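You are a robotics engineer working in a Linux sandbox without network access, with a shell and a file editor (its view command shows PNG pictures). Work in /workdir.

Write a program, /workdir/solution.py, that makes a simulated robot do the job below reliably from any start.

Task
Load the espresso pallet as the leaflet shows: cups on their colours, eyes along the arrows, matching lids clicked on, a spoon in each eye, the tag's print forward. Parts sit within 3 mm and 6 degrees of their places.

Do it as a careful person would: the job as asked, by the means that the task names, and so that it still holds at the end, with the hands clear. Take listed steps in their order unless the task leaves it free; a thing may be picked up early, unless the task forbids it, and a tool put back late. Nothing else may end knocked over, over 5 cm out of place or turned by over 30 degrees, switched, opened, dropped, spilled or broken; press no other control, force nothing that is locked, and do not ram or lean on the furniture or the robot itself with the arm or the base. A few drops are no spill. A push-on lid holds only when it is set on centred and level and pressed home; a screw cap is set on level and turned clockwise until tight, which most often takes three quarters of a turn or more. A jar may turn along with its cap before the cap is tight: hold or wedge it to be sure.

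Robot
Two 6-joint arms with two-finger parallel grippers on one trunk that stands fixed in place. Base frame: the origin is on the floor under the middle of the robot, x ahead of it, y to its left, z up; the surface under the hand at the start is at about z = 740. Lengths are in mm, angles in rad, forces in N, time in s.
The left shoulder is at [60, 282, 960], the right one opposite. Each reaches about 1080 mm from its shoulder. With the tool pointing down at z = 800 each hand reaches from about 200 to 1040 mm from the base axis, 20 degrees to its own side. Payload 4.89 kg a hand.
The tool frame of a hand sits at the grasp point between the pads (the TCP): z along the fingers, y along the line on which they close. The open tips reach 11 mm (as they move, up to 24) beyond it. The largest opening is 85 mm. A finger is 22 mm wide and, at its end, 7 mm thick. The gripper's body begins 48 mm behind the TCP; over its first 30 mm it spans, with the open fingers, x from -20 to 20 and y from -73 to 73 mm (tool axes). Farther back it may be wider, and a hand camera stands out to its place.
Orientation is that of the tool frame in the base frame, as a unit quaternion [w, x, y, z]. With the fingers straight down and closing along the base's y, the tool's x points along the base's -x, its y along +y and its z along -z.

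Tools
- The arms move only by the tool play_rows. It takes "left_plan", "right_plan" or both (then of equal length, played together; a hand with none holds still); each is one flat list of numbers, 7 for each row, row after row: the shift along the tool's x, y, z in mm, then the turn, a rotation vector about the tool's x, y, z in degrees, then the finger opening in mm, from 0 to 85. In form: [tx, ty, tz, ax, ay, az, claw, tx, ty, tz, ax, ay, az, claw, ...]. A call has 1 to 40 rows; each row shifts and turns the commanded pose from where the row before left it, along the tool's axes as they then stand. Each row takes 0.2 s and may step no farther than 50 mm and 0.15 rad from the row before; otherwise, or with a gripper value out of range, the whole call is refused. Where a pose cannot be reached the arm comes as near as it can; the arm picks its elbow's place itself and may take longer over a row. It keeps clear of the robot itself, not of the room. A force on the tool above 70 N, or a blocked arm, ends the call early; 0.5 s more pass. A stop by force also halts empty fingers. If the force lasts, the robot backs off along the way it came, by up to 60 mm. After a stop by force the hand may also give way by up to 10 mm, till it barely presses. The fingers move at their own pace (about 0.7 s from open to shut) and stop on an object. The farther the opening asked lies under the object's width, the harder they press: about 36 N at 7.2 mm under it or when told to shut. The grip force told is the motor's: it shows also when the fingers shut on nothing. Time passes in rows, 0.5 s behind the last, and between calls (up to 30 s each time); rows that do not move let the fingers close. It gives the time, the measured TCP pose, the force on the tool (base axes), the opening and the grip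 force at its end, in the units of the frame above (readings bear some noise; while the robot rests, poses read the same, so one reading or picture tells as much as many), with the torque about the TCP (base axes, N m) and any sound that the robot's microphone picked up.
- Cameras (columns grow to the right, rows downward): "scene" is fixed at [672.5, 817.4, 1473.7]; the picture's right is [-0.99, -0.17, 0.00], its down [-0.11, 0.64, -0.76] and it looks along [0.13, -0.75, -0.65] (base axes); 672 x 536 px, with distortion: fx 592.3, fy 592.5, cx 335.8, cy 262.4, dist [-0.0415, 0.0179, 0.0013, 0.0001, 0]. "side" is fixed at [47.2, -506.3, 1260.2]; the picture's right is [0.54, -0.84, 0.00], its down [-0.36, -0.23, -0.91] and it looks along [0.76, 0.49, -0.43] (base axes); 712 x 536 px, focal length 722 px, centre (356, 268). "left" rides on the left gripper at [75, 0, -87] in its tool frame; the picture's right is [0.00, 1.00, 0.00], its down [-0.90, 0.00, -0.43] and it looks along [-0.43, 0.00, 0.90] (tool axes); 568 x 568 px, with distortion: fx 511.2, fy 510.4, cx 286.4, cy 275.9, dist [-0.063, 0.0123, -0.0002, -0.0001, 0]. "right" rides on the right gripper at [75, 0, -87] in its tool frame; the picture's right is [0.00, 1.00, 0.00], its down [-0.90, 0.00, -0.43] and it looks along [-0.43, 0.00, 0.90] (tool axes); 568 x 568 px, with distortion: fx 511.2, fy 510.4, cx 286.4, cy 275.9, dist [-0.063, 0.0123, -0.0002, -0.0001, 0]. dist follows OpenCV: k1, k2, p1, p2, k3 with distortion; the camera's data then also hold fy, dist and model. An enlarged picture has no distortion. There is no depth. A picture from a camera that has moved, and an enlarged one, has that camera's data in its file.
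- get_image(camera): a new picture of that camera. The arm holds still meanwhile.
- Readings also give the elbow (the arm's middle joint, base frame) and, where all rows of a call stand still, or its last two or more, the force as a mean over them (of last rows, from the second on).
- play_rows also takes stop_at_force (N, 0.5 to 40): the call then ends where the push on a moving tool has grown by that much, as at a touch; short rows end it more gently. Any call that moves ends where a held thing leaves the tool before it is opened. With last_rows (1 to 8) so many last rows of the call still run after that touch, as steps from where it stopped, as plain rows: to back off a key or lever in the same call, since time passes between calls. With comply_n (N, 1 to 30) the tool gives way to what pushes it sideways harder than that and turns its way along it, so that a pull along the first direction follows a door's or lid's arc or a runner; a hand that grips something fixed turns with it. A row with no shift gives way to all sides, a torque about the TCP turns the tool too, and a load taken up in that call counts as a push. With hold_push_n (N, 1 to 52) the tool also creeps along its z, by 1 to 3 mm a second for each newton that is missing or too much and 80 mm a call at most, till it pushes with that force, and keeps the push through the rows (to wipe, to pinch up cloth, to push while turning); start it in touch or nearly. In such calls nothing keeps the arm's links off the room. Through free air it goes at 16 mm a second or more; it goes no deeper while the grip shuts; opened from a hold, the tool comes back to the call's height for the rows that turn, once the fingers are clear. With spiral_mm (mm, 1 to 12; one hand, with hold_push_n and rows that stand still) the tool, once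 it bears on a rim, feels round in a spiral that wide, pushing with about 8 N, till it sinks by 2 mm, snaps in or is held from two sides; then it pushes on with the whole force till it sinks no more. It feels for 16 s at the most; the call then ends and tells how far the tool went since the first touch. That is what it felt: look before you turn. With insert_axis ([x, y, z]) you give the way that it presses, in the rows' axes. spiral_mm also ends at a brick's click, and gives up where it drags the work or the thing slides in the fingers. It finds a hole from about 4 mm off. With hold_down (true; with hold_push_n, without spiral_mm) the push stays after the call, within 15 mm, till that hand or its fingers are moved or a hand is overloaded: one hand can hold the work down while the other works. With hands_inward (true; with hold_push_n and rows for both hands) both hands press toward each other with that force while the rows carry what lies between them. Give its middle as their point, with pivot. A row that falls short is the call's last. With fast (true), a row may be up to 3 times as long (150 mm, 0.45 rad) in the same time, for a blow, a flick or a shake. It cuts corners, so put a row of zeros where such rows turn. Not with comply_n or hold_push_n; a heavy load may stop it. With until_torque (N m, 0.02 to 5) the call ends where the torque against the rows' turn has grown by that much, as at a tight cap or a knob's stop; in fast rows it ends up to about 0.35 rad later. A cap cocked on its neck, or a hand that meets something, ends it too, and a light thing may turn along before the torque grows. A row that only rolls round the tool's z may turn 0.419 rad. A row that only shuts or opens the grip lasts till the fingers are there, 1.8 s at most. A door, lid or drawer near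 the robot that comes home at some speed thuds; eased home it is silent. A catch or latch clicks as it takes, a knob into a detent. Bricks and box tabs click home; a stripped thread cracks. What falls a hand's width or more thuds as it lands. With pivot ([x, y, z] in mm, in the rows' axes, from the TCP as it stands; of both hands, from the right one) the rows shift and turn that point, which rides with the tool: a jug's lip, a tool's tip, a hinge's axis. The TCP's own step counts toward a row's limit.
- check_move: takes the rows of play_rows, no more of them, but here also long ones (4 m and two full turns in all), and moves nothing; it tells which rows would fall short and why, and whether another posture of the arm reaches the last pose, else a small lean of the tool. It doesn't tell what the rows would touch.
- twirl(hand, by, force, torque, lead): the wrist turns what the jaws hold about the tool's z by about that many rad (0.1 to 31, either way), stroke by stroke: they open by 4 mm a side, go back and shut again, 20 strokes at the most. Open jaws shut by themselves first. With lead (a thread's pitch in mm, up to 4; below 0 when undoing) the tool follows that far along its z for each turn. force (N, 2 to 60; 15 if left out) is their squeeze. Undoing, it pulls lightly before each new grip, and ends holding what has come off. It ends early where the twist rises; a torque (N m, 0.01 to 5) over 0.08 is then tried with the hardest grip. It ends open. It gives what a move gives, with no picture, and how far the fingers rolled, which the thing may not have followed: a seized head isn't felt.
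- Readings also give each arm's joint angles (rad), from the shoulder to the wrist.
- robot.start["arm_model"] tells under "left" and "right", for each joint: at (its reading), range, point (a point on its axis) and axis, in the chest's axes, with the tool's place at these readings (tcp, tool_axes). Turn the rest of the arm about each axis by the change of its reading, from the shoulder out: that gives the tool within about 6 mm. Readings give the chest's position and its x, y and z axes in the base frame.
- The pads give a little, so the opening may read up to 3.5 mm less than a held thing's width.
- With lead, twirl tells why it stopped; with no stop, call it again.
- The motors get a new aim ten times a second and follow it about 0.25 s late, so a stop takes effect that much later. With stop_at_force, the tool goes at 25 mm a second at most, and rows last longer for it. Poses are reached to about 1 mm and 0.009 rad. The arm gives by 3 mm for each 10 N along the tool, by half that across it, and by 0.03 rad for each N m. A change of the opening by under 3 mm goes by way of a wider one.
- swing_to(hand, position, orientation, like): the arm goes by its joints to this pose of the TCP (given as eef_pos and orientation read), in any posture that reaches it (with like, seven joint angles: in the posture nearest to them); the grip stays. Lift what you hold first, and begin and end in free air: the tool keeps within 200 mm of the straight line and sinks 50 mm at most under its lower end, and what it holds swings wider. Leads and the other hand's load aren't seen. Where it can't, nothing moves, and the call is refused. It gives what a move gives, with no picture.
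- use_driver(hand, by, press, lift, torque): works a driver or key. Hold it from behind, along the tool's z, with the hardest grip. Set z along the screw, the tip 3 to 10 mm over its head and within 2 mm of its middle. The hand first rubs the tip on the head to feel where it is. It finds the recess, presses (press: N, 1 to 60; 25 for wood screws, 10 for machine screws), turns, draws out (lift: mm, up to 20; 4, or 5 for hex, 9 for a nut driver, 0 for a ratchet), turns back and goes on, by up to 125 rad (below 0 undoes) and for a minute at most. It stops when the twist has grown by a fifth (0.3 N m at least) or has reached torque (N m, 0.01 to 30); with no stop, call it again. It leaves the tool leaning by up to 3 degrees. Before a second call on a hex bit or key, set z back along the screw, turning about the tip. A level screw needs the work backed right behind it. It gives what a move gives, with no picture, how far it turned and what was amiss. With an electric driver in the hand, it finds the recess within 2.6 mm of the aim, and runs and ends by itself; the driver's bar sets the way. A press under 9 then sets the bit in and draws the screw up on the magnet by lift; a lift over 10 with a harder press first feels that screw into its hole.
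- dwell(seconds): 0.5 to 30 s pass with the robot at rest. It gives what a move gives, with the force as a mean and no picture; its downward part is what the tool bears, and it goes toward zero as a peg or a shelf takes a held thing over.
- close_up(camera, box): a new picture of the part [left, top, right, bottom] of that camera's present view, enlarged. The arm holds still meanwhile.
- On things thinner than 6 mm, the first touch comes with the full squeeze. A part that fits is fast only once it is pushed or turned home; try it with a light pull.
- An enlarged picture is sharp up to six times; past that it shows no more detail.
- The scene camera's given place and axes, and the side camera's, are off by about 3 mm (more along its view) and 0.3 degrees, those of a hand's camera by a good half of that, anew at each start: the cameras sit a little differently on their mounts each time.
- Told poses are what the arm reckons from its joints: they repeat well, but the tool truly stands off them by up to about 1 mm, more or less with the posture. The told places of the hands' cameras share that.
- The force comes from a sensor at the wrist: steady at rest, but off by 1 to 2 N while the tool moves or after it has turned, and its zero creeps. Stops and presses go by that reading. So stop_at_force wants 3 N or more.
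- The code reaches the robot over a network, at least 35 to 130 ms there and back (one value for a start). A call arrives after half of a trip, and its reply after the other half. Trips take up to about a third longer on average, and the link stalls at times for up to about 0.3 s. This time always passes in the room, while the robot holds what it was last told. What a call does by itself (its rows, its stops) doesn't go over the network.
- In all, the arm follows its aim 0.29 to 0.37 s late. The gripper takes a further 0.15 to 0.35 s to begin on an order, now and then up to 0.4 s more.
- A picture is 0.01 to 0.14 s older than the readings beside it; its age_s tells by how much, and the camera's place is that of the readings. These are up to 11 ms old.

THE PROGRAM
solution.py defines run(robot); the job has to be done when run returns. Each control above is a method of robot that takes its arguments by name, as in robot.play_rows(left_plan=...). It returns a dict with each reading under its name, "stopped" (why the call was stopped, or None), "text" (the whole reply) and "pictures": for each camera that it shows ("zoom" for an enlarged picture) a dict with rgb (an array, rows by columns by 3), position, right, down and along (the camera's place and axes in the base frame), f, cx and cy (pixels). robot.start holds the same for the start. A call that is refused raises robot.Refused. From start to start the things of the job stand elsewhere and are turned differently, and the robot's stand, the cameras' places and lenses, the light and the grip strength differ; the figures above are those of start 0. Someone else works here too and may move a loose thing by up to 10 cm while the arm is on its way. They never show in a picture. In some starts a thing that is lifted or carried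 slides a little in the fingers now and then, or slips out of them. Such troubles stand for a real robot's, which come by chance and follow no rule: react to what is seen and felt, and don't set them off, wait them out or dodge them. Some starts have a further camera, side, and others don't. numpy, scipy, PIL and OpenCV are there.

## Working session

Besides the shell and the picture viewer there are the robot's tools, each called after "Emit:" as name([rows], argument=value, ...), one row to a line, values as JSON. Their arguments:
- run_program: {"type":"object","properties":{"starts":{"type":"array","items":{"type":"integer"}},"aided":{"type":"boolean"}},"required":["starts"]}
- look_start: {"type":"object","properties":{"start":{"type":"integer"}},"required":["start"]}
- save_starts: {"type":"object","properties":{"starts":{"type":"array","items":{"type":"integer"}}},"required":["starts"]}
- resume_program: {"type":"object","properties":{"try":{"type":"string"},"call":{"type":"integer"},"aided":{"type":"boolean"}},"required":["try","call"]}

Start 0 reads:
t: 0.0
left_eef_pos: [550.4, 287.5, 1060.6]
left_orientation: [-0.001, 0.0, 1.0, 0.0]
left_wrist_force: [0.0, 0.0, 0.0]
left_wrist_torque: [0.0, 0.0, 0.0]
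left_width: 85.1
left_grasp_force: 0.1
left_joint angles: [-0.003, 0.017, 0.0, 1.766, 1.78, 1.571, -0.003]
left_elbow: [67.0, 412.9, 1385.0]
right_eef_pos: [663.6, -330.2, 1000.5]
right_orientation: [0.0, 0.0, 1.0, 0.0]
right_wrist_force: [0.0, 0.0, 0.0]
right_wrist_torque: [0.0, 0.0, 0.0]
right_width: 85.1
right_grasp_force: 0.0
right_joint angles: [-0.073, 0.295, 0.0, 1.597, 1.892, 1.571, -0.073]
right_elbow: [183.9, -422.0, 1367.1]
chest position: [0.2, -0.1, 959.9]
chest axes: [[1.0, 0.0, 0.0], [0.0, 1.0, 0.0], [0.0, 0.0, 1.0]]
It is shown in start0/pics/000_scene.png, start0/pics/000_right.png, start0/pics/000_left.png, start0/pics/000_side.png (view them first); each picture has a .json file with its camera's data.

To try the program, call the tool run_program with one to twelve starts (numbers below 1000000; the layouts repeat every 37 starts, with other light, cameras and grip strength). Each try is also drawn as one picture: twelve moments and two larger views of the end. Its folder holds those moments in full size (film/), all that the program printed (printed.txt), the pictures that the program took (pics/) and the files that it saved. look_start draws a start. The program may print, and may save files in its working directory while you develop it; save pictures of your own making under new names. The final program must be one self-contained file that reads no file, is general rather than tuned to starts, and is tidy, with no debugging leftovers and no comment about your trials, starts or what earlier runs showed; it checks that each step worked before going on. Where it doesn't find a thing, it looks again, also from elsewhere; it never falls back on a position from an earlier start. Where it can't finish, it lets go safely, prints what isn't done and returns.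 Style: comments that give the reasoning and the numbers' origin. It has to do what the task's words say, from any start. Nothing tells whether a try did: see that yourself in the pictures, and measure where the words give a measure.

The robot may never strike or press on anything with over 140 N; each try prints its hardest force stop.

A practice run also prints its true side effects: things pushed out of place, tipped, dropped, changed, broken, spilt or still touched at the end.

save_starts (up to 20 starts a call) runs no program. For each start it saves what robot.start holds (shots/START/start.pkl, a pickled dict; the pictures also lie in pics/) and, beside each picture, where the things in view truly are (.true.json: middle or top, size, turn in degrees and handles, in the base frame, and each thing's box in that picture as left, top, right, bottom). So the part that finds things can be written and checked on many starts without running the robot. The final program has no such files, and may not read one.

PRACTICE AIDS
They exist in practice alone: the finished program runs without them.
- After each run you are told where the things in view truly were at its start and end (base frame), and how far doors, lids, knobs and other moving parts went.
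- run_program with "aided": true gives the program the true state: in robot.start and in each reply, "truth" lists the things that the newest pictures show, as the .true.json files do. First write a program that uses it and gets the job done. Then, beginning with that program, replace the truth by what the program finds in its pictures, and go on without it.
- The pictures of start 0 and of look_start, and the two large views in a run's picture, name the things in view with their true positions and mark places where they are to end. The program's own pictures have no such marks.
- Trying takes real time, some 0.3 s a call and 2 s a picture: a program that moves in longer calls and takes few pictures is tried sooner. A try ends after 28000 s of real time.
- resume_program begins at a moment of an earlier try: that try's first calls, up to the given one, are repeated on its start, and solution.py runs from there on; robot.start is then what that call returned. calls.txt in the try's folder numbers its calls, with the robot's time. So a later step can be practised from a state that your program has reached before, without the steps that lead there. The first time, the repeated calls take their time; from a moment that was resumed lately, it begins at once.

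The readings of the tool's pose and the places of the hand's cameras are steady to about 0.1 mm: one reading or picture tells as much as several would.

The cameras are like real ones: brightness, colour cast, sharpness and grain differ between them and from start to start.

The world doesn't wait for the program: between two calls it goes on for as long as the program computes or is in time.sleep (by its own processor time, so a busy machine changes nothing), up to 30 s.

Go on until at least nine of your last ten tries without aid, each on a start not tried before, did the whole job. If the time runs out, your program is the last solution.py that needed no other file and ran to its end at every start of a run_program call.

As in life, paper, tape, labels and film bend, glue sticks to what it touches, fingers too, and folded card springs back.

```bash
cd /workdir; ls -laR . | head -50; cat start0/pics/*.json; nproc; free -g; python3 -c "import cv2, scipy, numpy; print(cv2.__version__, scipy.__version__, numpy.__version__)"; python3 --version
```

```text
.:
total 16
drwxr-xr-x  4 agent agent 4096 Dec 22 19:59 .
drwxr-xr-x 22 root  root  4096 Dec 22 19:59 ..
drwxr-xr-x  2 agent agent 4096 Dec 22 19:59 pics
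drwxr-xr-x  3 agent agent 4096 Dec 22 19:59 start0

./pics:
total 8
drwxr-xr-x 2 agent agent 4096 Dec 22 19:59 .
drwxr-xr-x 4 agent agent 4096 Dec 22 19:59 ..

./start0:
total 12
drwxr-xr-x 3 agent agent 4096 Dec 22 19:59 .
drwxr-xr-x 4 agent agent 4096 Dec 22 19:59 ..
drwxr-xr-x 2 agent agent 4096 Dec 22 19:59 pics

./start0/pics:
total 1828
drwxr-xr-x 2 agent agent   4096 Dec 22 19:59 .
drwxr-xr-x 3 agent agent   4096 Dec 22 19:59 ..
-rw-r--r-- 1 agent agent    273 Jan  1  1970 000_left.json
-rw-r--r-- 1 agent agent 365012 Jan  1  1970 000_left.png
-rw-r--r-- 1 agent agent    275 Jan  1  1970 000_right.json
-rw-r--r-- 1 agent agent 466540 Jan  1  1970 000_right.png
-rw-r--r-- 1 agent agent    273 Jan  1  1970 000_scene.json
-rw-r--r-- 1 agent agent 520498 Jan  1  1970 000_scene.png
-rw-r--r-- 1 agent agent    194 Jan  1  1970 000_side.json
-rw-r--r-- 1 agent agent 484464 Jan  1  1970 000_side.png
{"position": [475.5, 287.5, 1148.4], "right": [-0.001, 1.0, -0.0018], "down": [0.9032, 0.0017, 0.4292], "along": [0.4292, -0.0012, -0.9032], "f": 511.2, "cx": 286.4, "cy": 275.9, "fy": 510.4, "dist": [-0.063, 0.0123, -0.0002, -0.0001, 0], "model": "radial", "age_s": 0.047}{"position": [588.2, -330.2, 1088.6], "right": [-0.0006, 1.0, -0.0013], "down": [0.9027, 0.0011, 0.4301], "along": [0.4301, -0.0009, -0.9027], "f": 511.2, "cx": 286.4, "cy": 275.9, "fy": 510.4, "dist": [-0.063, 0.0123, -0.0002, -0.0001, 0], "model": "radial", "age_s": 0.045}{"position": [672.5, 817.4, 1473.7], "right": [-0.986, -0.1666, 0.0], "down": [-0.1079, 0.6386, -0.7619], "along": [0.127, -0.7512, -0.6477], "f": 592.3, "cx": 335.8, "cy": 262.4, "fy": 592.5, "dist": [-0.0415, 0.0179, 0.0013, 0.0001, 0], "model": "radial", "age_s": 0.053}{"position": [47.2, -506.3, 1260.2], "right": [0.5447, -0.8386, 0.0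], "down": [-0.3566, -0.2316, -0.9051], "along": [0.759, 0.493, -0.4252], "f": 721.8, "cx": 356.0, "cy": 268.0, "age_s": 0.033}2
               total        used        free      shared  buff/cache   available
Mem:               3           0           3           0           0           3
Swap:              0           0           0
4.12.0 1.16.1 2.3.5
Python 3.13.15
```

View /workdir/start0/pics/000_scene.png

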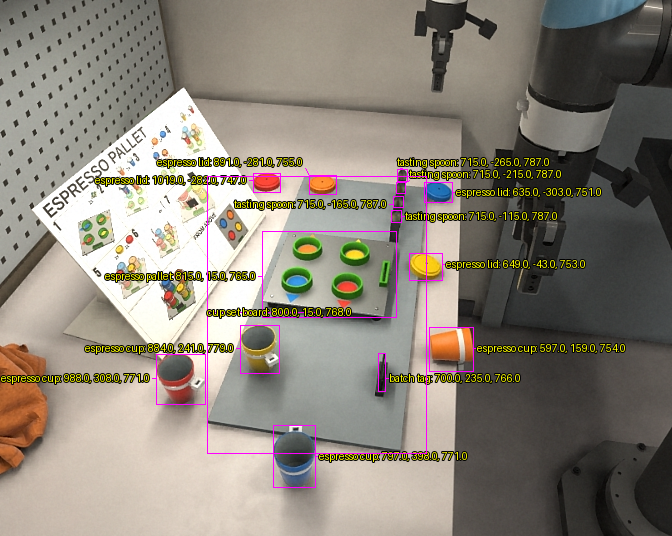

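View /workdir/start0/pics/000_right.png

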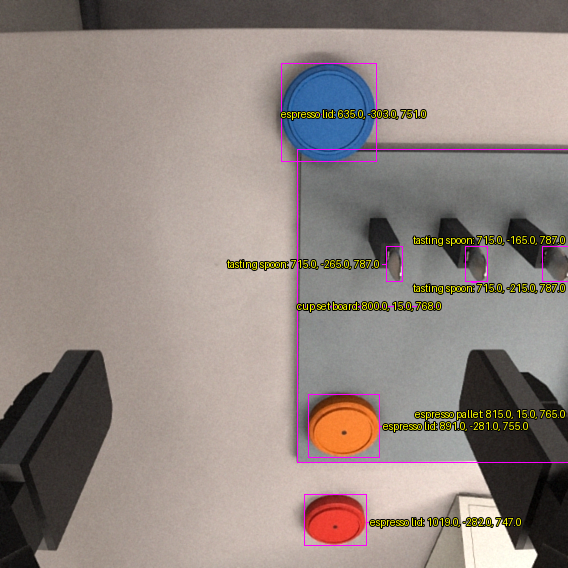

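View /workdir/start0/pics/000_left.png

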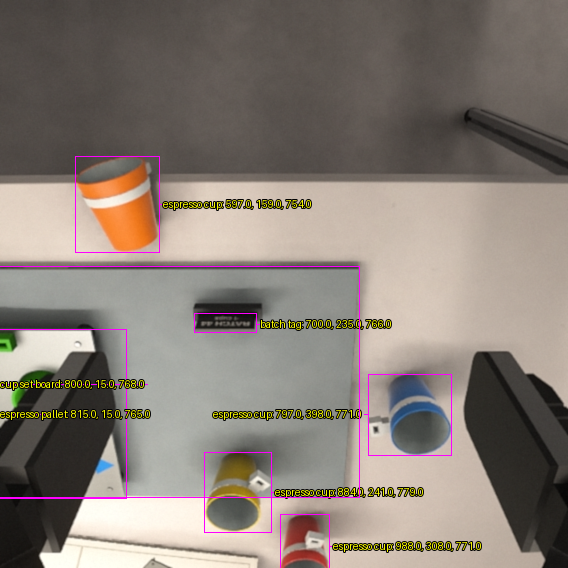

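View /workdir/start0/pics/000_side.png

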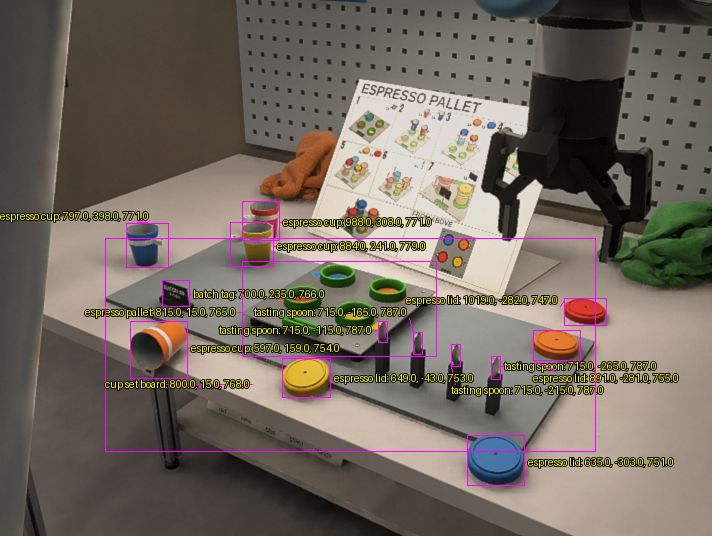

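Emit:
save_starts(starts=[0,1,2,3,4,5,6,7,8,9,10,11,12,13,14,15,16,17,18,19])

```text
shots/0: start.pkl, pics/000_scene.true.json, pics/000_right.true.json, pics/000_left.true.json, pics/000_side.true.json
shots/1: start.pkl, pics/000_scene.true.json, pics/000_right.true.json, pics/000_left.true.json, pics/000_side.true.json
shots/2: start.pkl, pics/000_scene.true.json, pics/000_right.true.json, pics/000_left.true.json, pics/000_side.true.json
shots/3: start.pkl, pics/000_scene.true.json, pics/000_right.true.json, pics/000_left.true.json, pics/000_side.true.json
shots/4: start.pkl, pics/000_scene.true.json, pics/000_right.true.json, pics/000_left.true.json, pics/000_side.true.json
shots/5: start.pkl, pics/000_scene.true.json, pics/000_right.true.json, pics/000_left.true.json, pics/000_side.true.json
shots/6: start.pkl, pics/000_scene.true.json, pics/000_right.true.json, pics/000_left.true.json, pics/000_side.true.json
shots/7: start.pkl, pics/000_scene.true.json, pics/000_right.true.json, pics/000_left.true.json, pics/000_side.true.json
shots/8: start.pkl, pics/000_scene.true.json, pics/000_right.true.json, pics/000_left.true.json, pics/000_side.true.json
shots/9: start.pkl, pics/000_scene.true.json, pics/000_right.true.json, pics/000_left.true.json, pics/000_side.true.json
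shots/10: start.pkl, pics/000_scene.true.json, pics/000_right.true.json, pics/000_left.true.json, pics/000_side.true.json
shots/11: start.pkl, pics/000_scene.true.json, pics/000_right.true.json, pics/000_left.true.json, pics/000_side.true.json
shots/12: start.pkl, pics/000_scene.true.json, pics/000_right.true.json, pics/000_left.true.json, pics/000_side.true.json
shots/13: start.pkl, pics/000_scene.true.json, pics/000_right.true.json, pics/000_left.true.json, pics/000_side.true.json
shots/14: start.pkl, pics/000_scene.true.json, pics/000_right.true.json, pics/000_left.true.json, pics/000_side.true.json
shots/15: start.pkl, pics/000_scene.true.json, pics/000_right.true.json, pics/000_left.true.json, pics/000_side.true.json
shots/16: start.pkl, pics/000_scene.true.json, pics/000_right.true.json, pics/000_left.true.json, pics/000_side.true.json
shots/17: start.pkl, pics/000_scene.true.json, pics/000_right.true.json, pics/000_left.true.json, pics/000_side.true.json
shots/18: start.pkl, pics/000_scene.true.json, pics/000_right.true.json, pics/000_left.true.json, pics/000_side.true.json
shots/19: start.pkl, pics/000_scene.true.json, pics/000_right.true.json, pics/000_left.true.json, pics/000_side.true.json
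```

```bash
cd /workdir; ls -R shots/0; cat shots/0/pics/000_scene.true.json; echo; python3 -c "
import pickle
d=pickle.load(open('shots/0/start.pkl','rb'))
for k,v in d.items():
    if k=='pictures':
        for c,p in v.items():
            print(c,{a:(b if a!='rgb' else b.shape) for a,b in p.items()})
    else: print(k,':',v)
"
```

```text
shots/0:
pics
start.pkl

shots/0/pics:
000_left.json
000_left.png
000_left.true.json
000_right.json
000_right.png
000_right.true.json
000_scene.json
000_scene.png
000_scene.true.json
000_side.json
000_side.png
000_side.true.json
{"time_s": 0.0, "things": [{"name": "espresso cup", "centre": [797.0, 398.0, 771.0], "size": [70.0, 52.0, 62.0], "yaw": -79.0, "tilt": 0, "foot_top_z": [740.0, 802.0], "box": [273, 425, 315, 487]}, {"name": "tasting spoon", "centre": [715.0, -115.0, 787.0], "size": [5.0, 19.0, 70.0], "yaw": -90.0, "tilt": 0, "foot_top_z": [752.0, 822.0], "box": [391, 210, 401, 222]}, {"name": "espresso cup", "centre": [597.0, 159.0, 754.0], "size": [70.0, 52.0, 62.0], "yaw": 127.0, "tilt": 83, "foot_top_z": [710.0, 797.0], "box": [429, 327, 473, 371]}, {"name": "tasting spoon", "centre": [715.0, -165.0, 787.0], "size": [5.0, 19.0, 70.0], "yaw": -90.0, "tilt": 0, "foot_top_z": [752.0, 822.0], "box": [393, 196, 403, 207]}, {"name": "espresso cup", "centre": [988.0, 308.0, 771.0], "size": [70.0, 52.0, 62.0], "yaw": 163.0, "tilt": 0, "foot_top_z": [740.0, 802.0], "box": [156, 354, 205, 404]}, {"name": "tasting spoon", "centre": [715.0, -215.0, 787.0], "size": [5.0, 19.0, 70.0], "yaw": -90.0, "tilt": 0, "foot_top_z": [752.0, 822.0], "box": [396, 182, 405, 193]}, {"name": "espresso cup", "centre": [884.0, 241.0, 779.0], "size": [70.0, 52.0, 62.0], "yaw": 136.0, "tilt": 0, "foot_top_z": [748.0, 810.0], "box": [240, 325, 279, 373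]}, {"name": "tasting spoon", "centre": [715.0, -265.0, 787.0], "size": [5.0, 19.0, 70.0], "yaw": -90.0, "tilt": 0, "foot_top_z": [752.0, 822.0], "box": [397, 169, 407, 181]}, {"name": "batch tag", "centre": [700.0, 235.0, 766.0], "size": [50.0, 3.0, 36.0], "yaw": -90.0, "tilt": 0, "foot_top_z": [748.0, 784.0], "box": [378, 353, 385, 391]}, {"name": "espresso lid", "centre": [635.0, -303.0, 751.0], "size": [61.0, 61.0, 14.0], "yaw": 93.0, "tilt": 8, "foot_top_z": [740.0, 763.0], "box": [424, 182, 452, 202]}, {"name": "espresso lid", "centre": [891.0, -281.0, 755.0], "size": [61.0, 61.0, 14.0], "yaw": -3.0, "tilt": 0, "foot_top_z": [748.0, 762.0], "box": [309, 175, 336, 194]}, {"name": "espresso lid", "centre": [1019.0, -282.0, 747.0], "size": [61.0, 61.0, 14.0], "yaw": -57.0, "tilt": 0, "foot_top_z": [740.0, 754.0], "box": [253, 173, 280, 192]}, {"name": "espresso lid", "centre": [649.0, -43.0, 753.0], "size": [61.0, 61.0, 14.0], "yaw": 170.0, "tilt": 12, "foot_top_z": [739.0, 767.0], "box": [409, 253, 442, 280]}, {"name": "espresso pallet", "centre": [815.0, 15.0, 765.0], "size": [200.0, 210.0, 34.0], "yaw": -90.0, "tilt": 0, "foot_top_z": [748.0, 782.0], "box": [262, 231, 396, 317]}, {"name": "cup set board", "centre": [800.0, 15.0, 768.0], "size": [670.0, 280.0, 56.0], "yaw": -90.0, "tilt": 0, "foot_top_z": [740.0, 796.0], "box": [207, 176, 426, 453]}]}
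stopped : None
text : t: 0.0
left_eef_pos: [550.4, 287.5, 1060.6]
left_orientation: [-0.001, 0.0, 1.0, 0.0]
left_wrist_force: [0.0, 0.0, 0.0]
left_wrist_torque: [0.0, 0.0, 0.0]
left_width: 85.1
left_grasp_force: 0.1
left_joint angles: [-0.003, 0.017, 0.0, 1.766, 1.78, 1.571, -0.003]
left_elbow: [67.0, 412.9, 1385.0]
right_eef_pos: [663.6, -330.2, 1000.5]
right_orientation: [0.0, 0.0, 1.0, 0.0]
right_wrist_force: [0.0, 0.0, 0.0]
right_wrist_torque: [0.0, 0.0, 0.0]
right_width: 85.1
right_grasp_force: 0.0
right_joint angles: [-0.073, 0.295, 0.0, 1.597, 1.892, 1.571, -0.073]
right_elbow: [183.9, -422.0, 1367.1]
chest position: [0.2, -0.1, 959.9]
chest axes: [[1.0, 0.0, 0.0], [0.0, 1.0, 0.0], [0.0, 0.0, 1.0]]
t : 0.0
left_eef_pos : [550.4, 287.5, 1060.6]
left_orientation : [-0.001, 0.0, 1.0, 0.0]
left_wrist_force : [0.0, 0.0, 0.0]
left_wrist_torque : [0.0, 0.0, 0.0]
left_width : 85.1
left_grasp_force : 0.1
left_joint angles : [-0.003, 0.017, 0.0, 1.766, 1.78, 1.571, -0.003]
left_elbow : [67.0, 412.9, 1385.0]
right_eef_pos : [663.6, -330.2, 1000.5]
right_orientation : [0.0, 0.0, 1.0, 0.0]
right_wrist_force : [0.0, 0.0, 0.0]
right_wrist_torque : [0.0, 0.0, 0.0]
right_width : 85.1
right_grasp_force : 0.0
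right_joint angles : [-0.073, 0.295, 0.0, 1.597, 1.892, 1.571, -0.073]
right_elbow : [183.9, -422.0, 1367.1]
chest position : [0.2, -0.1, 959.9]
chest axes : [[1.0, 0.0, 0.0], [0.0, 1.0, 0.0], [0.0, 0.0, 1.0]]
scene {'position': array([ 672.5,  817.4, 1473.7]), 'right': array([-0.986 , -0.1666,  0.    ]), 'down': array([-0.1079,  0.6386, -0.7619]), 'along': array([ 0.127 , -0.7512, -0.6477]), 'f': 592.3, 'cx': 335.8, 'cy': 262.4, 'fy': 592.5, 'dist': array([-0.0415,  0.0179,  0.0013,  0.0001,  0.    ]), 'model': 'radial', 'age_s': 0.053, 'rgb': (536, 672, 3)}
right {'position': array([ 588.2, -330.2, 1088.6]), 'right': array([-6.0e-04,  1.0e+00, -1.3e-03]), 'down': array([0.9027, 0.0011, 0.4301]), 'along': array([ 4.301e-01, -9.000e-04, -9.027e-01]), 'f': 511.2, 'cx': 286.4, 'cy': 275.9, 'fy': 510.4, 'dist': array([-0.063 ,  0.0123, -0.0002, -0.0001,  0.    ]), 'model': 'radial', 'age_s': 0.045, 'rgb': (568, 568, 3)}
left {'position': array([ 475.5,  287.5, 1148.4]), 'right': array([-0.001 ,  1.    , -0.0018]), 'down': array([0.9032, 0.0017, 0.4292]), 'along': array([ 0.4292, -0.0012, -0.9032]), 'f': 511.2, 'cx': 286.4, 'cy': 275.9, 'fy': 510.4, 'dist': array([-0.063 ,  0.0123, -0.0002, -0.0001,  0.    ]), 'model': 'radial', 'age_s': 0.047, 'rgb': (568, 568, 3)}
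side {'position': array([  47.2, -506.3, 1260.2]), 'right': array([ 0.5447, -0.8386,  0.    ]), 'down': array([-0.3566, -0.2316, -0.9051]), 'along': array([ 0.759 ,  0.493 , -0.4252]), 'f': 721.8, 'cx': 356.0, 'cy': 268.0, 'age_s': 0.033, 'rgb': (536, 712, 3)}
arm_model : {'left': {'at': [-0.00349, 0.01676, 0.0, 1.76575, 1.78093, 1.56992, -0.00297], 'range': [[-2.96706, 2.96706], [-1.65806, 1.95477], [0.0, 0.0], [0.03491, 2.86234], [-1.15192, 4.76475], [-2.96706, 2.96706], [-3.05433, 3.05433]], 'point': [[60.0, 420.0, 0.0], [60.5, 282.0, 0.0], [60.5, 282.0, 0.0], [67.1, 413.0, 424.9], [450.4, 414.4, 342.6], [450.8, 287.4, 342.6], [550.7, 287.6, 242.5]], 'axis': [[0.0, 0.0, -1.0], [-0.0035, 1.0, 0.0], [0.0, 0.0, 0.0], [-0.0035, 1.0, 0.0], [0.0035, -1.0, 0.0], [1.0, 0.0035, -0.0014], [0.0014, 0.0009, 1.0]], 'slides': [False, False, False, False, False, False, False], 'tcp': [550.5, 287.5, 100.4], 'tool_axes': [[-1.0, -0.0005, 0.0014], [-0.0005, 1.0, -0.0009], [-0.0014, -0.0009, -1.0]]}, 'right': {'at': [-0.0733, 0.29531, 0.0, 1.5975, 1.89264, 1.57115, -0.07348], 'range': [[-2.96706, 2.96706], [-1.65806, 1.95477], [0.0, 0.0], [0.03491, 2.86234], [-1.15192, 4.76475], [-2.96706, 2.96706], [-3.05433, 3.05433]], 'point': [[60.0, -420.0, 0.0], [70.1, -282.4, 0.0], [70.1, -282.4, 0.0], [183.9, -422.1, 406.6], [554.7, -449.3, 282.5], [564.0, -322.7, 282.5], [663.7, -330.0, 182.5]], 'axis': [[0.0, 0.0, 1.0], [0.0733, 0.9973, 0.0], [0.0, 0.0, 0.0], [0.0733, 0.9973, 0.0], [-0.0733, -0.9973, 0.0], [-0.9973, 0.0733, 0.0003], [-0.0004, -0.0003, -1.0]], 'slides': [False, False, False, False, False, False, False], 'tcp': [663.7, -330.1, 40.4], 'tool_axes': [[-1.0, -0.0001, 0.0004], [-0.0001, 1.0, -0.0003], [-0.0004, -0.0003, -1.0]]}}
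```

Emit:
save_starts(starts=[20,21,22,23,24,25,26,27,28,29,30,31,32,33,34,35,36])

```text
shots/20: start.pkl, pics/000_scene.true.json, pics/000_right.true.json, pics/000_left.true.json, pics/000_side.true.json
shots/21: start.pkl, pics/000_scene.true.json, pics/000_right.true.json, pics/000_left.true.json, pics/000_side.true.json
shots/22: start.pkl, pics/000_scene.true.json, pics/000_right.true.json, pics/000_left.true.json, pics/000_side.true.json
shots/23: start.pkl, pics/000_scene.true.json, pics/000_right.true.json, pics/000_left.true.json, pics/000_side.true.json
shots/24: start.pkl, pics/000_scene.true.json, pics/000_right.true.json, pics/000_left.true.json, pics/000_side.true.json
shots/25: start.pkl, pics/000_scene.true.json, pics/000_right.true.json, pics/000_left.true.json, pics/000_side.true.json
shots/26: start.pkl, pics/000_scene.true.json, pics/000_right.true.json, pics/000_left.true.json, pics/000_side.true.json
shots/27: start.pkl, pics/000_scene.true.json, pics/000_right.true.json, pics/000_left.true.json, pics/000_side.true.json
shots/28: start.pkl, pics/000_scene.true.json, pics/000_right.true.json, pics/000_left.true.json, pics/000_side.true.json
shots/29: start.pkl, pics/000_scene.true.json, pics/000_right.true.json, pics/000_left.true.json, pics/000_side.true.json
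shots/30: start.pkl, pics/000_scene.true.json, pics/000_right.true.json, pics/000_left.true.json, pics/000_side.true.json
shots/31: start.pkl, pics/000_scene.true.json, pics/000_right.true.json, pics/000_left.true.json, pics/000_side.true.json
shots/32: start.pkl, pics/000_scene.true.json, pics/000_right.true.json, pics/000_left.true.json, pics/000_side.true.json
shots/33: start.pkl, pics/000_scene.true.json, pics/000_right.true.json, pics/000_left.true.json, pics/000_side.true.json
shots/34: start.pkl, pics/000_scene.true.json, pics/000_right.true.json, pics/000_left.true.json, pics/000_side.true.json
shots/35: start.pkl, pics/000_scene.true.json, pics/000_right.true.json, pics/000_left.true.json, pics/000_side.true.json
shots/36: start.pkl, pics/000_scene.true.json, pics/000_right.true.json, pics/000_left.true.json, pics/000_side.true.json
```

```bash
cd /workdir; mkdir -p v; cat > t_list.py <<'E'
import json,glob,pickle,numpy as np
for s in range(37):
    th={}
    for c in ['scene','right','left','side']:
        try: j=json.load(open(f'shots/{s}/pics/000_{c}.true.json'))
        except: continue
        for t in j['things']:
            th[(t['name'],tuple(t['centre']))]=t
    d=pickle.load(open(f'shots/{s}/start.pkl','rb'))
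    print('==',s,list(d['pictures']),d['left_eef_pos'],d['right_eef_pos'],d['chest position'], np.round(d['pictures']['scene']['position']))
    for nm in ['cup set board','espresso pallet','batch tag','tasting spoon','espresso cup','espresso lid']:
        print('  ',nm,' '.join(f"{[int(x) for x in t['centre']]}y{int(t['yaw'])}t{t['tilt']}" for (n,_),t in th.items() if n==nm), set(tuple(t['size']) for (n,_),t in th.items() if n==nm))
    o=[t for (n,_),t in th.items() if n not in ['cup set board','espresso pallet','batch tag','tasting spoon','espresso cup','espresso lid']]
    if o: print('   other',o)
E
python3 t_list.py | head -130
```

```text
== 0 ['scene', 'right', 'left', 'side'] [550.4, 287.5, 1060.6] [663.6, -330.2, 1000.5] [0.2, -0.1, 959.9] [ 672.  817. 1474.]
   cup set board [800, 15, 768]y-90t0 {(670.0, 280.0, 56.0)}
   espresso pallet [815, 15, 765]y-90t0 {(200.0, 210.0, 34.0)}
   batch tag [700, 235, 766]y-90t0 {(50.0, 3.0, 36.0)}
   tasting spoon [715, -115, 787]y-90t0 [715, -165, 787]y-90t0 [715, -215, 787]y-90t0 [715, -265, 787]y-90t0 {(5.0, 19.0, 70.0)}
   espresso cup [797, 398, 771]y-79t0 [597, 159, 754]y127t83 [988, 308, 771]y163t0 [884, 241, 779]y136t0 {(70.0, 52.0, 62.0)}
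   espresso lid [635, -303, 751]y93t8 [891, -281, 755]y-3t0 [1019, -282, 747]y-57t0 [649, -43, 753]y170t12 {(61.0, 61.0, 14.0)}
== 1 ['scene', 'right', 'left', 'side'] [546.6, 124.6, 1072.1] [620.5, -413.0, 1002.9] [0.1, 0.2, 960.0] [ 558.  682. 1480.]
   cup set board  set()
   espresso pallet  set()
   batch tag [750, 235, 766]y-90t0 {(50.0, 3.0, 36.0)}
   tasting spoon [765, -115, 787]y-90t0 [765, -165, 787]y-90t0 [765, -215, 787]y-90t0 [765, -265, 787]y-90t0 {(5.0, 19.0, 70.0)}
   espresso cup [679, 255, 771]y-32t0 [985, 281, 779]y62t0 [808, 270, 779]y37t0 [679, 59, 771]y-156t0 {(70.0, 52.0, 62.0)}
   espresso lid [864, -369, 747]y151t0 [848, -199, 755]y16t0 [657, -137, 747]y109t0 [684, -257, 751]y122t8 {(61.0, 61.0, 14.0)}
== 2 ['scene', 'right', 'left', 'side'] [568.4, 237.4, 1013.9] [591.7, -203.9, 1064.6] [0.1, -0.0, 960.1] [ 592.  788. 1470.]
   cup set board [800, 65, 768]y-90t0 {(670.0, 280.0, 56.0)}
   espresso pallet [815, 65, 765]y-90t0 {(200.0, 210.0, 34.0)}
   batch tag [700, 285, 766]y-90t0 {(50.0, 3.0, 36.0)}
   tasting spoon [715, -65, 787]y-90t0 [715, -115, 787]y-90t0 [715, -165, 787]y-90t0 [715, -215, 787]y-90t0 {(5.0, 19.0, 70.0)}
   espresso cup [833, 240, 779]y-52t0 [821, 353, 779]y102t0 [665, 384, 779]y60t0 [1011, 360, 771]y-32t0 {(70.0, 52.0, 62.0)}
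   espresso lid [875, -287, 752]y136t10 [777, -275, 754]y-88t14 [890, -100, 755]y-90t0 [645, 75, 752]y8t10 {(61.0, 61.0, 14.0)}
== 3 ['scene', 'right', 'left', 'side'] [577.5, 370.2, 1094.0] [532.0, -176.6, 1085.6] [0.0, 0.0, 959.8] [-512. 1505. 2148.]
   cup set board  set()
   espresso pallet  set()
   batch tag [700, 335, 766]y-90t0 {(50.0, 3.0, 36.0)}
   tasting spoon [715, -15, 787]y-90t0 [715, -65, 787]y-90t0 [715, -115, 787]y-90t0 [715, -165, 787]y-90t0 {(5.0, 19.0, 70.0)}
   espresso cup [754, 282, 779]y1t0 [836, 476, 771]y140t0 [715, 505, 765]y112t57 [618, 318, 771]y-96t0 {(70.0, 52.0, 62.0)}
   espresso lid [904, -227, 753]y168t13 [646, -204, 752]y27t9 [882, -39, 755]y21t0 [649, -45, 753]y11t12 {(61.0, 61.0, 14.0)}
== 4 ['scene', 'right', 'left', 'side'] [550.5, 272.5, 1097.2] [619.8, -297.2, 1056.9] [-0.2, -0.2, 959.9] [-109. 1243. 1835.]
   cup set board  set()
   espresso pallet  set()
   batch tag [700, 235, 766]y-90t0 {(50.0, 3.0, 36.0)}
   tasting spoon [715, -115, 787]y-90t0 [715, -165, 787]y-90t0 [715, -215, 787]y-90t0 [715, -265, 787]y-90t0 {(5.0, 19.0, 70.0)}
   espresso cup [788, 195, 779]y-83t0 [887, 218, 779]y-160t0 [621, 81, 771]y-176t0 [981, 376, 771]y127t0 {(70.0, 52.0, 62.0)}
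   espresso lid [647, -309, 752]y-3t9 [767, -335, 752]y150t10 [947, -252, 754]y41t13 [650, -95, 753]y25t12 {(61.0, 61.0, 14.0)}
== 5 ['scene', 'right', 'left', 'side'] [625.9, 307.2, 1078.9] [542.8, -255.9, 1104.9] [-0.2, 0.1, 960.0] [ 533. -365. 1677.]
   cup set board  set()
   espresso pallet  set()
   batch tag [800, 335, 766]y-90t0 {(50.0, 3.0, 36.0)}
   tasting spoon [815, -15, 787]y-90t0 [815, -65, 787]y-90t0 [815, -115, 787]y-90t0 [815, -165, 787]y-90t0 {(5.0, 19.0, 70.0)}
   espresso cup [726, 283, 771]y161t0 [945, 307, 779]y26t0 [952, 420, 779]y-78t0 [728, 129, 771]y-154t0 {(70.0, 52.0, 62.0)}
   espresso lid [906, -151, 755]y-156t0 [725, -136, 747]y-165t0 [1006, -196, 755]y-49t0 [750, -240, 751]y47t8 {(61.0, 61.0, 14.0)}
== 6 ['scene', 'right', 'left', 'side'] [567.4, 231.1, 1058.8] [546.1, -288.3, 1068.6] [0.1, 0.0, 960.1] [ 979. -565. 1683.]
   cup set board  set()
   espresso pallet  set()
   batch tag [750, 235, 766]y-90t0 {(50.0, 3.0, 36.0)}
   tasting spoon [765, -115, 787]y-90t0 [765, -165, 787]y-90t0 [765, -215, 787]y-90t0 [765, -265, 787]y-90t0 {(5.0, 19.0, 70.0)}
   espresso cup [956, 438, 771]y97t0 [923, 261, 779]y-126t0 [685, 268, 771]y-98t0 [660, 52, 771]y-136t0 {(70.0, 52.0, 62.0)}
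   espresso lid [850, -135, 755]y88t0 [778, -386, 747]y-115t0 [841, -245, 755]y-159t0 [677, -242, 747]y40t0 {(61.0, 61.0, 14.0)}
== 7 ['scene', 'right', 'left', 'side'] [538.6, 155.9, 1067.9] [657.4, -366.3, 1087.4] [0.1, 0.2, 959.9] [ 519.  378. 1663.]
   cup set board  set()
   espresso pallet  set()
   batch tag [700, 185, 766]y-90t0 {(50.0, 3.0, 36.0)}
   tasting spoon [715, -165, 787]y-90t0 [715, -215, 787]y-90t0 [715, -265, 787]y-90t0 [715, -315, 787]y-90t0 {(5.0, 19.0, 70.0)}
   espresso cup [925, 226, 779]y18t0 [682, 271, 779]y-61t0 [644, 28, 776]y35t14 [803, 166, 779]y16t0 {(70.0, 52.0, 62.0)}
   espresso lid [886, -229, 755]y81t0 [648, -255, 753]y-39t11 [633, -98, 751]y-147t8 [793, -455, 747]y47t0 {(61.0, 61.0, 14.0)}
== 8 ['scene', 'right', 'left', 'side'] [535.1, 168.0, 1043.3] [605.9, -205.6, 1035.0] [0.1, -0.1, 960.0] [ 498.  550. 1687.]
   cup set board [800, 15, 768]y-90t0 {(670.0, 280.0, 56.0)}
   espresso pallet [815, 15, 765]y-90t0 {(200.0, 210.0, 34.0)}
   batch tag [700, 235, 766]y-90t0 {(50.0, 3.0, 36.0)}
   tasting spoon [715, -115, 787]y-90t0 [715, -165, 787]y-90t0 [715, -215, 787]y-90t0 [715, -265, 787]y-90t0 {(5.0, 19.0, 70.0)}
   espresso cup [868, 206, 779]y29t0 [633, 288, 771]y-135t0 [739, 398, 759]y13t83 [1007, 334, 771]y29t0 {(70.0, 52.0, 62.0)}
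   espresso lid [654, -111, 754]y-83t14 [850, -398, 747]y-7t0 [924, -162, 755]y-14t0 [742, -387, 747]y77t0 {(61.0, 61.0, 14.0)}
== 9 ['scene', 'right', 'left', 'side'] [562.8, 290.2, 1084.7] [542.2, -141.6, 1016.2] [0.0, -0.1, 960.1] [ 128. 1033. 1614.]
   cup set board [800, 65, 768]y-90t0 {(670.0, 280.0, 56.0)}
   espresso pallet [815, 65, 765]y-90t0 {(200.0, 210.0, 34.0)}
   batch tag [700, 285, 766]y-90t0 {(50.0, 3.0, 36.0)}
   tasting spoon [715, -65, 787]y-90t0 [715, -115, 787]y-90t0 [715, -165, 787]y-90t0 [715, -215, 787]y-90t0 {(5.0, 19.0, 70.0)}
   espresso cup [609, 327, 759]y86t83 [890, 285, 779]y53t0 [802, 454, 759]y-6t83 [925, 480, 771]y-9t0 {(70.0, 52.0, 62.0)}
   espresso lid [620, -105, 747]y-60t0 [654, -300, 747]y-41t0 [767, -284, 752]y-106t11 [1035, -207, 747]y-5t0 {(61.0, 61.0, 14.0)}
== 10 ['scene', 'right', 'left', 'side'] [542.2, 140.2, 1102.1] [586.4, -251.9, 1086.7] [-0.1, -0.1, 960.1] [ 593.  763. 1399.]
   cup set board  set()
   espresso pallet  set()
   batch tag [750, 185, 766]y-90t0 {(50.0, 3.0, 36.0)}
   tasting spoon [765, -165, 787]y-90t0 [765, -215, 787]y-90t0 [765, -265, 787]y-90t0 [765, -315, 787]y-90t0 {(5.0, 19.0, 70.0)}
   espresso cup [766, 361, 771]y-110t0 [960, 266, 779]y-80t0 [681, 44, 771]y133t0 [867, 123, 779]y-105t0 {(70.0, 52.0, 62.0)}
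   espresso lid [769, -368, 755]y88t0 [974, -355, 754]y-149t13 [948, -251, 755]y-133t0 [687, -169, 752]y-11t9 {(61.0, 61.0, 14.0)}
== 11 ['scene', 'right', 'left', 'side'] [658.3, 192.3, 1058.3] [584.8, -214.5, 1028.9] [-0.1, 0.0, 960.1] [ 126.  617. 1431.]
   cup set board [800, 15, 768]y-90t0 {(670.0, 280.0, 56.0)}
   espresso pallet [815, 15, 765]y-90t0 {(200.0, 210.0, 34.0)}
   batch tag [700, 235, 766]y-90t0 {(50.0, 3.0, 36.0)}
   tasting spoon [715, -115, 787]y-90t0 [715, -165, 787]y-90t0 [715, -215, 787]y-90t0 [715, -265, 787]y-90t0 {(5.0, 19.0, 70.0)}
   espresso cup [825, 171, 779]y-8t0 [892, 406, 759]y163t83 [675, 379, 771]y55t0 [996, 308, 771]y-114t0 {(70.0, 52.0, 62.0)}
   espresso lid [604, -175, 747]y151t0 [784, -394, 747]y-15t0 [929, -143, 755]y-7t0 [887, -303, 755]y93t0 {(61.0, 61.0, 14.0)}
== 12 ['scene', 'right', 'left', 'side'] [522.1, 204.3, 1044.6] [622.4, -290.0, 1064.7] [-0.1, -0.0, 960.1] [ 581.  520. 1728.]
   cup set board [800, -35, 768]y-90t0 {(670.0, 280.0, 56.0)}
   espresso pallet [815, -35, 765]y-90t0 {(200.0, 210.0, 34.0)}
   batch tag [700, 185, 766]y-90t0 {(50.0, 3.0, 36.0)}
   tasting spoon [715, -165, 787]y-90t0 [715, -215, 787]y-90t0 [715, -265, 787]y-90t0 [715, -315, 787]y-90t0 {(5.0, 19.0, 70.0)}
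   espresso cup [840, 159, 779]y19t0 [985, 307, 760]y-32t83 [786, 292, 779]y98t0 [679, 289, 779]y-142t0 {(70.0, 52.0, 62.0)}
   espresso lid [626, -211, 747]y-163t0 [764, -379, 753]y80t12 [888, -334, 755]y-36t0 [647, -48, 753]y-132t11 {(61.0, 61.0, 14.0)}
== 13 ['scene', 'right', 'left', 'side'] [547.0, 304.8, 1010.8] [669.2, -320.6, 1054.9] [0.1, 0.2, 960.1] [1010.  704. 1473.]
   cup set board  set()
   espresso pallet  set()
   batch tag [700, 235, 766]y-90t0 {(50.0, 3.0, 36.0)}
   tasting spoon [715, -115, 787]y-90t0 [715, -165, 787]y-90t0 [715, -215, 787]y-90t0 [715, -265, 787]y-90t0 {(5.0, 19.0, 70.0)}
   espresso cup [787, 399, 771]y91t0 [776, 207, 779]y-122t0 [899, 171, 779]y146t0 [1043, 282, 771]y165t0 {(70.0, 52.0, 62.0)}
   espresso lid [933, -288, 755]y-169t0 [648, -226, 753]y102t11 [844, -360, 747]y72t0 [649, -42, 753]y32t12 {(61.0, 61.0, 14.0)}
== 14 ['scene', 'right', 'left', 'side'] [670.9, 347.4, 1001.6] [567.5, -174.5, 1004.9] [-0.1, -0.2, 960.0] [ 552. -468. 1701.]
   cup set board [800, 115, 768]y-90t0 {(670.0, 280.0, 56.0)}
   espresso pallet [815, 115, 765]y-90t0 {(200.0, 210.0, 34.0)}
   batch tag [700, 335, 766]y-90t0 {(50.0, 3.0, 36.0)}
   tasting spoon [715, -15, 787]y-90t0 [715, -65, 787]y-90t0 [715, -115, 787]y-90t0 [715, -165, 787]y-90t0 {(5.0, 19.0, 70.0)}
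   espresso cup [615, 251, 771]y84t0 [1014, 375, 759]y75t83 [712, 429, 779]y166t0 [828, 294, 779]y-14t0 {(70.0, 52.0, 62.0)}
   espresso lid [650, -265, 747]y150t0 [867, -38, 755]y-169t0 [871, -232, 753]y77t11 [643, 96, 752]y31t10 {(61.0, 61.0, 14.0)}
== 15 ['scene', 'right', 'left', 'side'] [612.3, 159.7, 1012.5] [568.7, -288.8, 1093.5] [0.0, 0.1, 960.1] [ 108. 1344. 1748.]
   cup set board [800, -35, 768]y-90t0 {(670.0, 280.0, 56.0)}
   espresso pallet [815, -35, 765]y-90t0 {(200.0, 210.0, 34.0)}
   batch tag [700, 185, 766]y-90t0 {(50.0, 3.0, 36.0)}
   tasting spoon [715, -165, 787]y-90t0 [715, -215, 787]y-90t0 [715, -265, 787]y-90t0 [715, -315, 787]y-90t0 {(5.0, 19.0, 70.0)}
   espresso cup [771, 130, 779]y-180t0 [993, 301, 771]y-40t0 [634, 57, 771]y85t0 [773, 317, 771]y-112t0 {(70.0, 52.0, 62.0)}
   espresso lid [651, -343, 753]y9t12 [648, -146, 753]y88t11 [906, -255, 755]y-101t0 [790, -362, 755]y-62t0 {(61.0, 61.0, 14.0)}
== 16 ['scene', 'right', 'left', 'side'] [693.2, 409.8, 1022.4] [678.6, -174.2, 1019.1] [0.1, 0.1, 960.2] [ 897.  776. 1578.]
   cup set board [800, 115, 768]y-90t0 {(670.0, 280.0, 56.0)}
   espresso pallet [815, 115, 765]y-90t0 {(200.0, 210.0, 34.0)}
   batch tag [700, 335, 766]y-90t0 {(50.0, 3.0, 36.0)}
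   tasting spoon [715, -15, 787]y-90t0 [715, -65, 787]y-90t0 [715, -115, 787]y-90t0 [715, -165, 787]y-90t0 {(5.0, 19.0, 70.0)}
   espresso cup [771, 280, 779]y-180t0 [917, 423, 779]y146t0 [698, 513, 764]y104t58 [846, 292, 779]y90t0 {(70.0, 52.0, 62.0)}
   espresso lid [893, -184, 755]y-113t0 [838, -302, 747]y-4t0 [702, -237, 752]y-55t10 [627, -135, 747]y25t0 {(61.0, 61.0, 14.0)}
== 17 ['scene', 'right', 'left', 'side'] [625.7, 397.0, 1063.2] [550.4, -106.7, 1050.2] [0.0, -0.1, 959.9] [ 523. -419. 1681.]
   cup set board [800, 65, 768]y-90t0 {(670.0, 280.0, 56.0)}
   espresso pallet [815, 65, 765]y-90t0 {(200.0, 210.0, 34.0)}
   batch tag [700, 285, 766]y-90t0 {(50.0, 3.0, 36.0)}
   tasting spoon [715, -65, 787]y-90t0 [715, -115, 787]y-90t0 [715, -165, 787]y-90t0 [715, -215, 787]y-90t0 {(5.0, 19.0, 70.0)}
   espresso cup [701, 471, 771]y166t0 [830, 294, 779]y-155t0 [1059, 355, 771]y136t0 [928, 267, 779]y5t0 {(70.0, 52.0, 62.0)}
   espresso lid [834, -187, 755]y-107t0 [1069, -236, 747]y82t0 [890, -100, 755]y-90t0 [644, 98, 752]y75t10 {(61.0, 61.0, 14.0)}
== 18 ['scene', 'right', 'left', 'side'] [639.0, 252.9, 1019.1] [621.4, -268.3, 1104.3] [-0.1, 0.0, 960.1] [ 459.  787. 1430.]
   cup set board [800, 115, 768]y-90t0 {(670.0, 280.0, 56.0)}
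   espresso pallet [815, 115, 765]y-90t0 {(200.0, 210.0, 34.0)}
   batch tag [700, 335, 766]y-90t0 {(50.0, 3.0, 36.0)}
```

```bash
cd /workdir; cat > t_mont.py <<'E'
from PIL import Image,ImageDraw
import sys
def mont(files,out,cols,size=None):
    ims=[Image.open(f).convert('RGB') for f in files]
    if size: ims=[i.resize((size,int(i.height*size/i.width)),Image.LANCZOS) for i in ims]
    w=max(i.width for i in ims);h=max(i.height for i in ims)
    rows=(len(ims)+cols-1)//cols
    M=Image.new('RGB',(w*cols,h*rows))
    for k,i in enumerate(ims):
        M.paste(i,((k%cols)*w,(k//cols)*h))
        ImageDraw.Draw(M).text(((k%cols)*w+3,(k//cols)*h+3),files[k][-34:],fill=(255,255,0))
    M.save(out)
if __name__=='__main__':
    mont(sys.argv[4:],sys.argv[1],int(sys.argv[2]),int(sys.argv[3]) or None)
E
python3 t_mont.py v/a.png 3 0 shots/{1,2,3,4,5,6,7,8,9}/pics/000_scene.png
```

```text
(no output)
```

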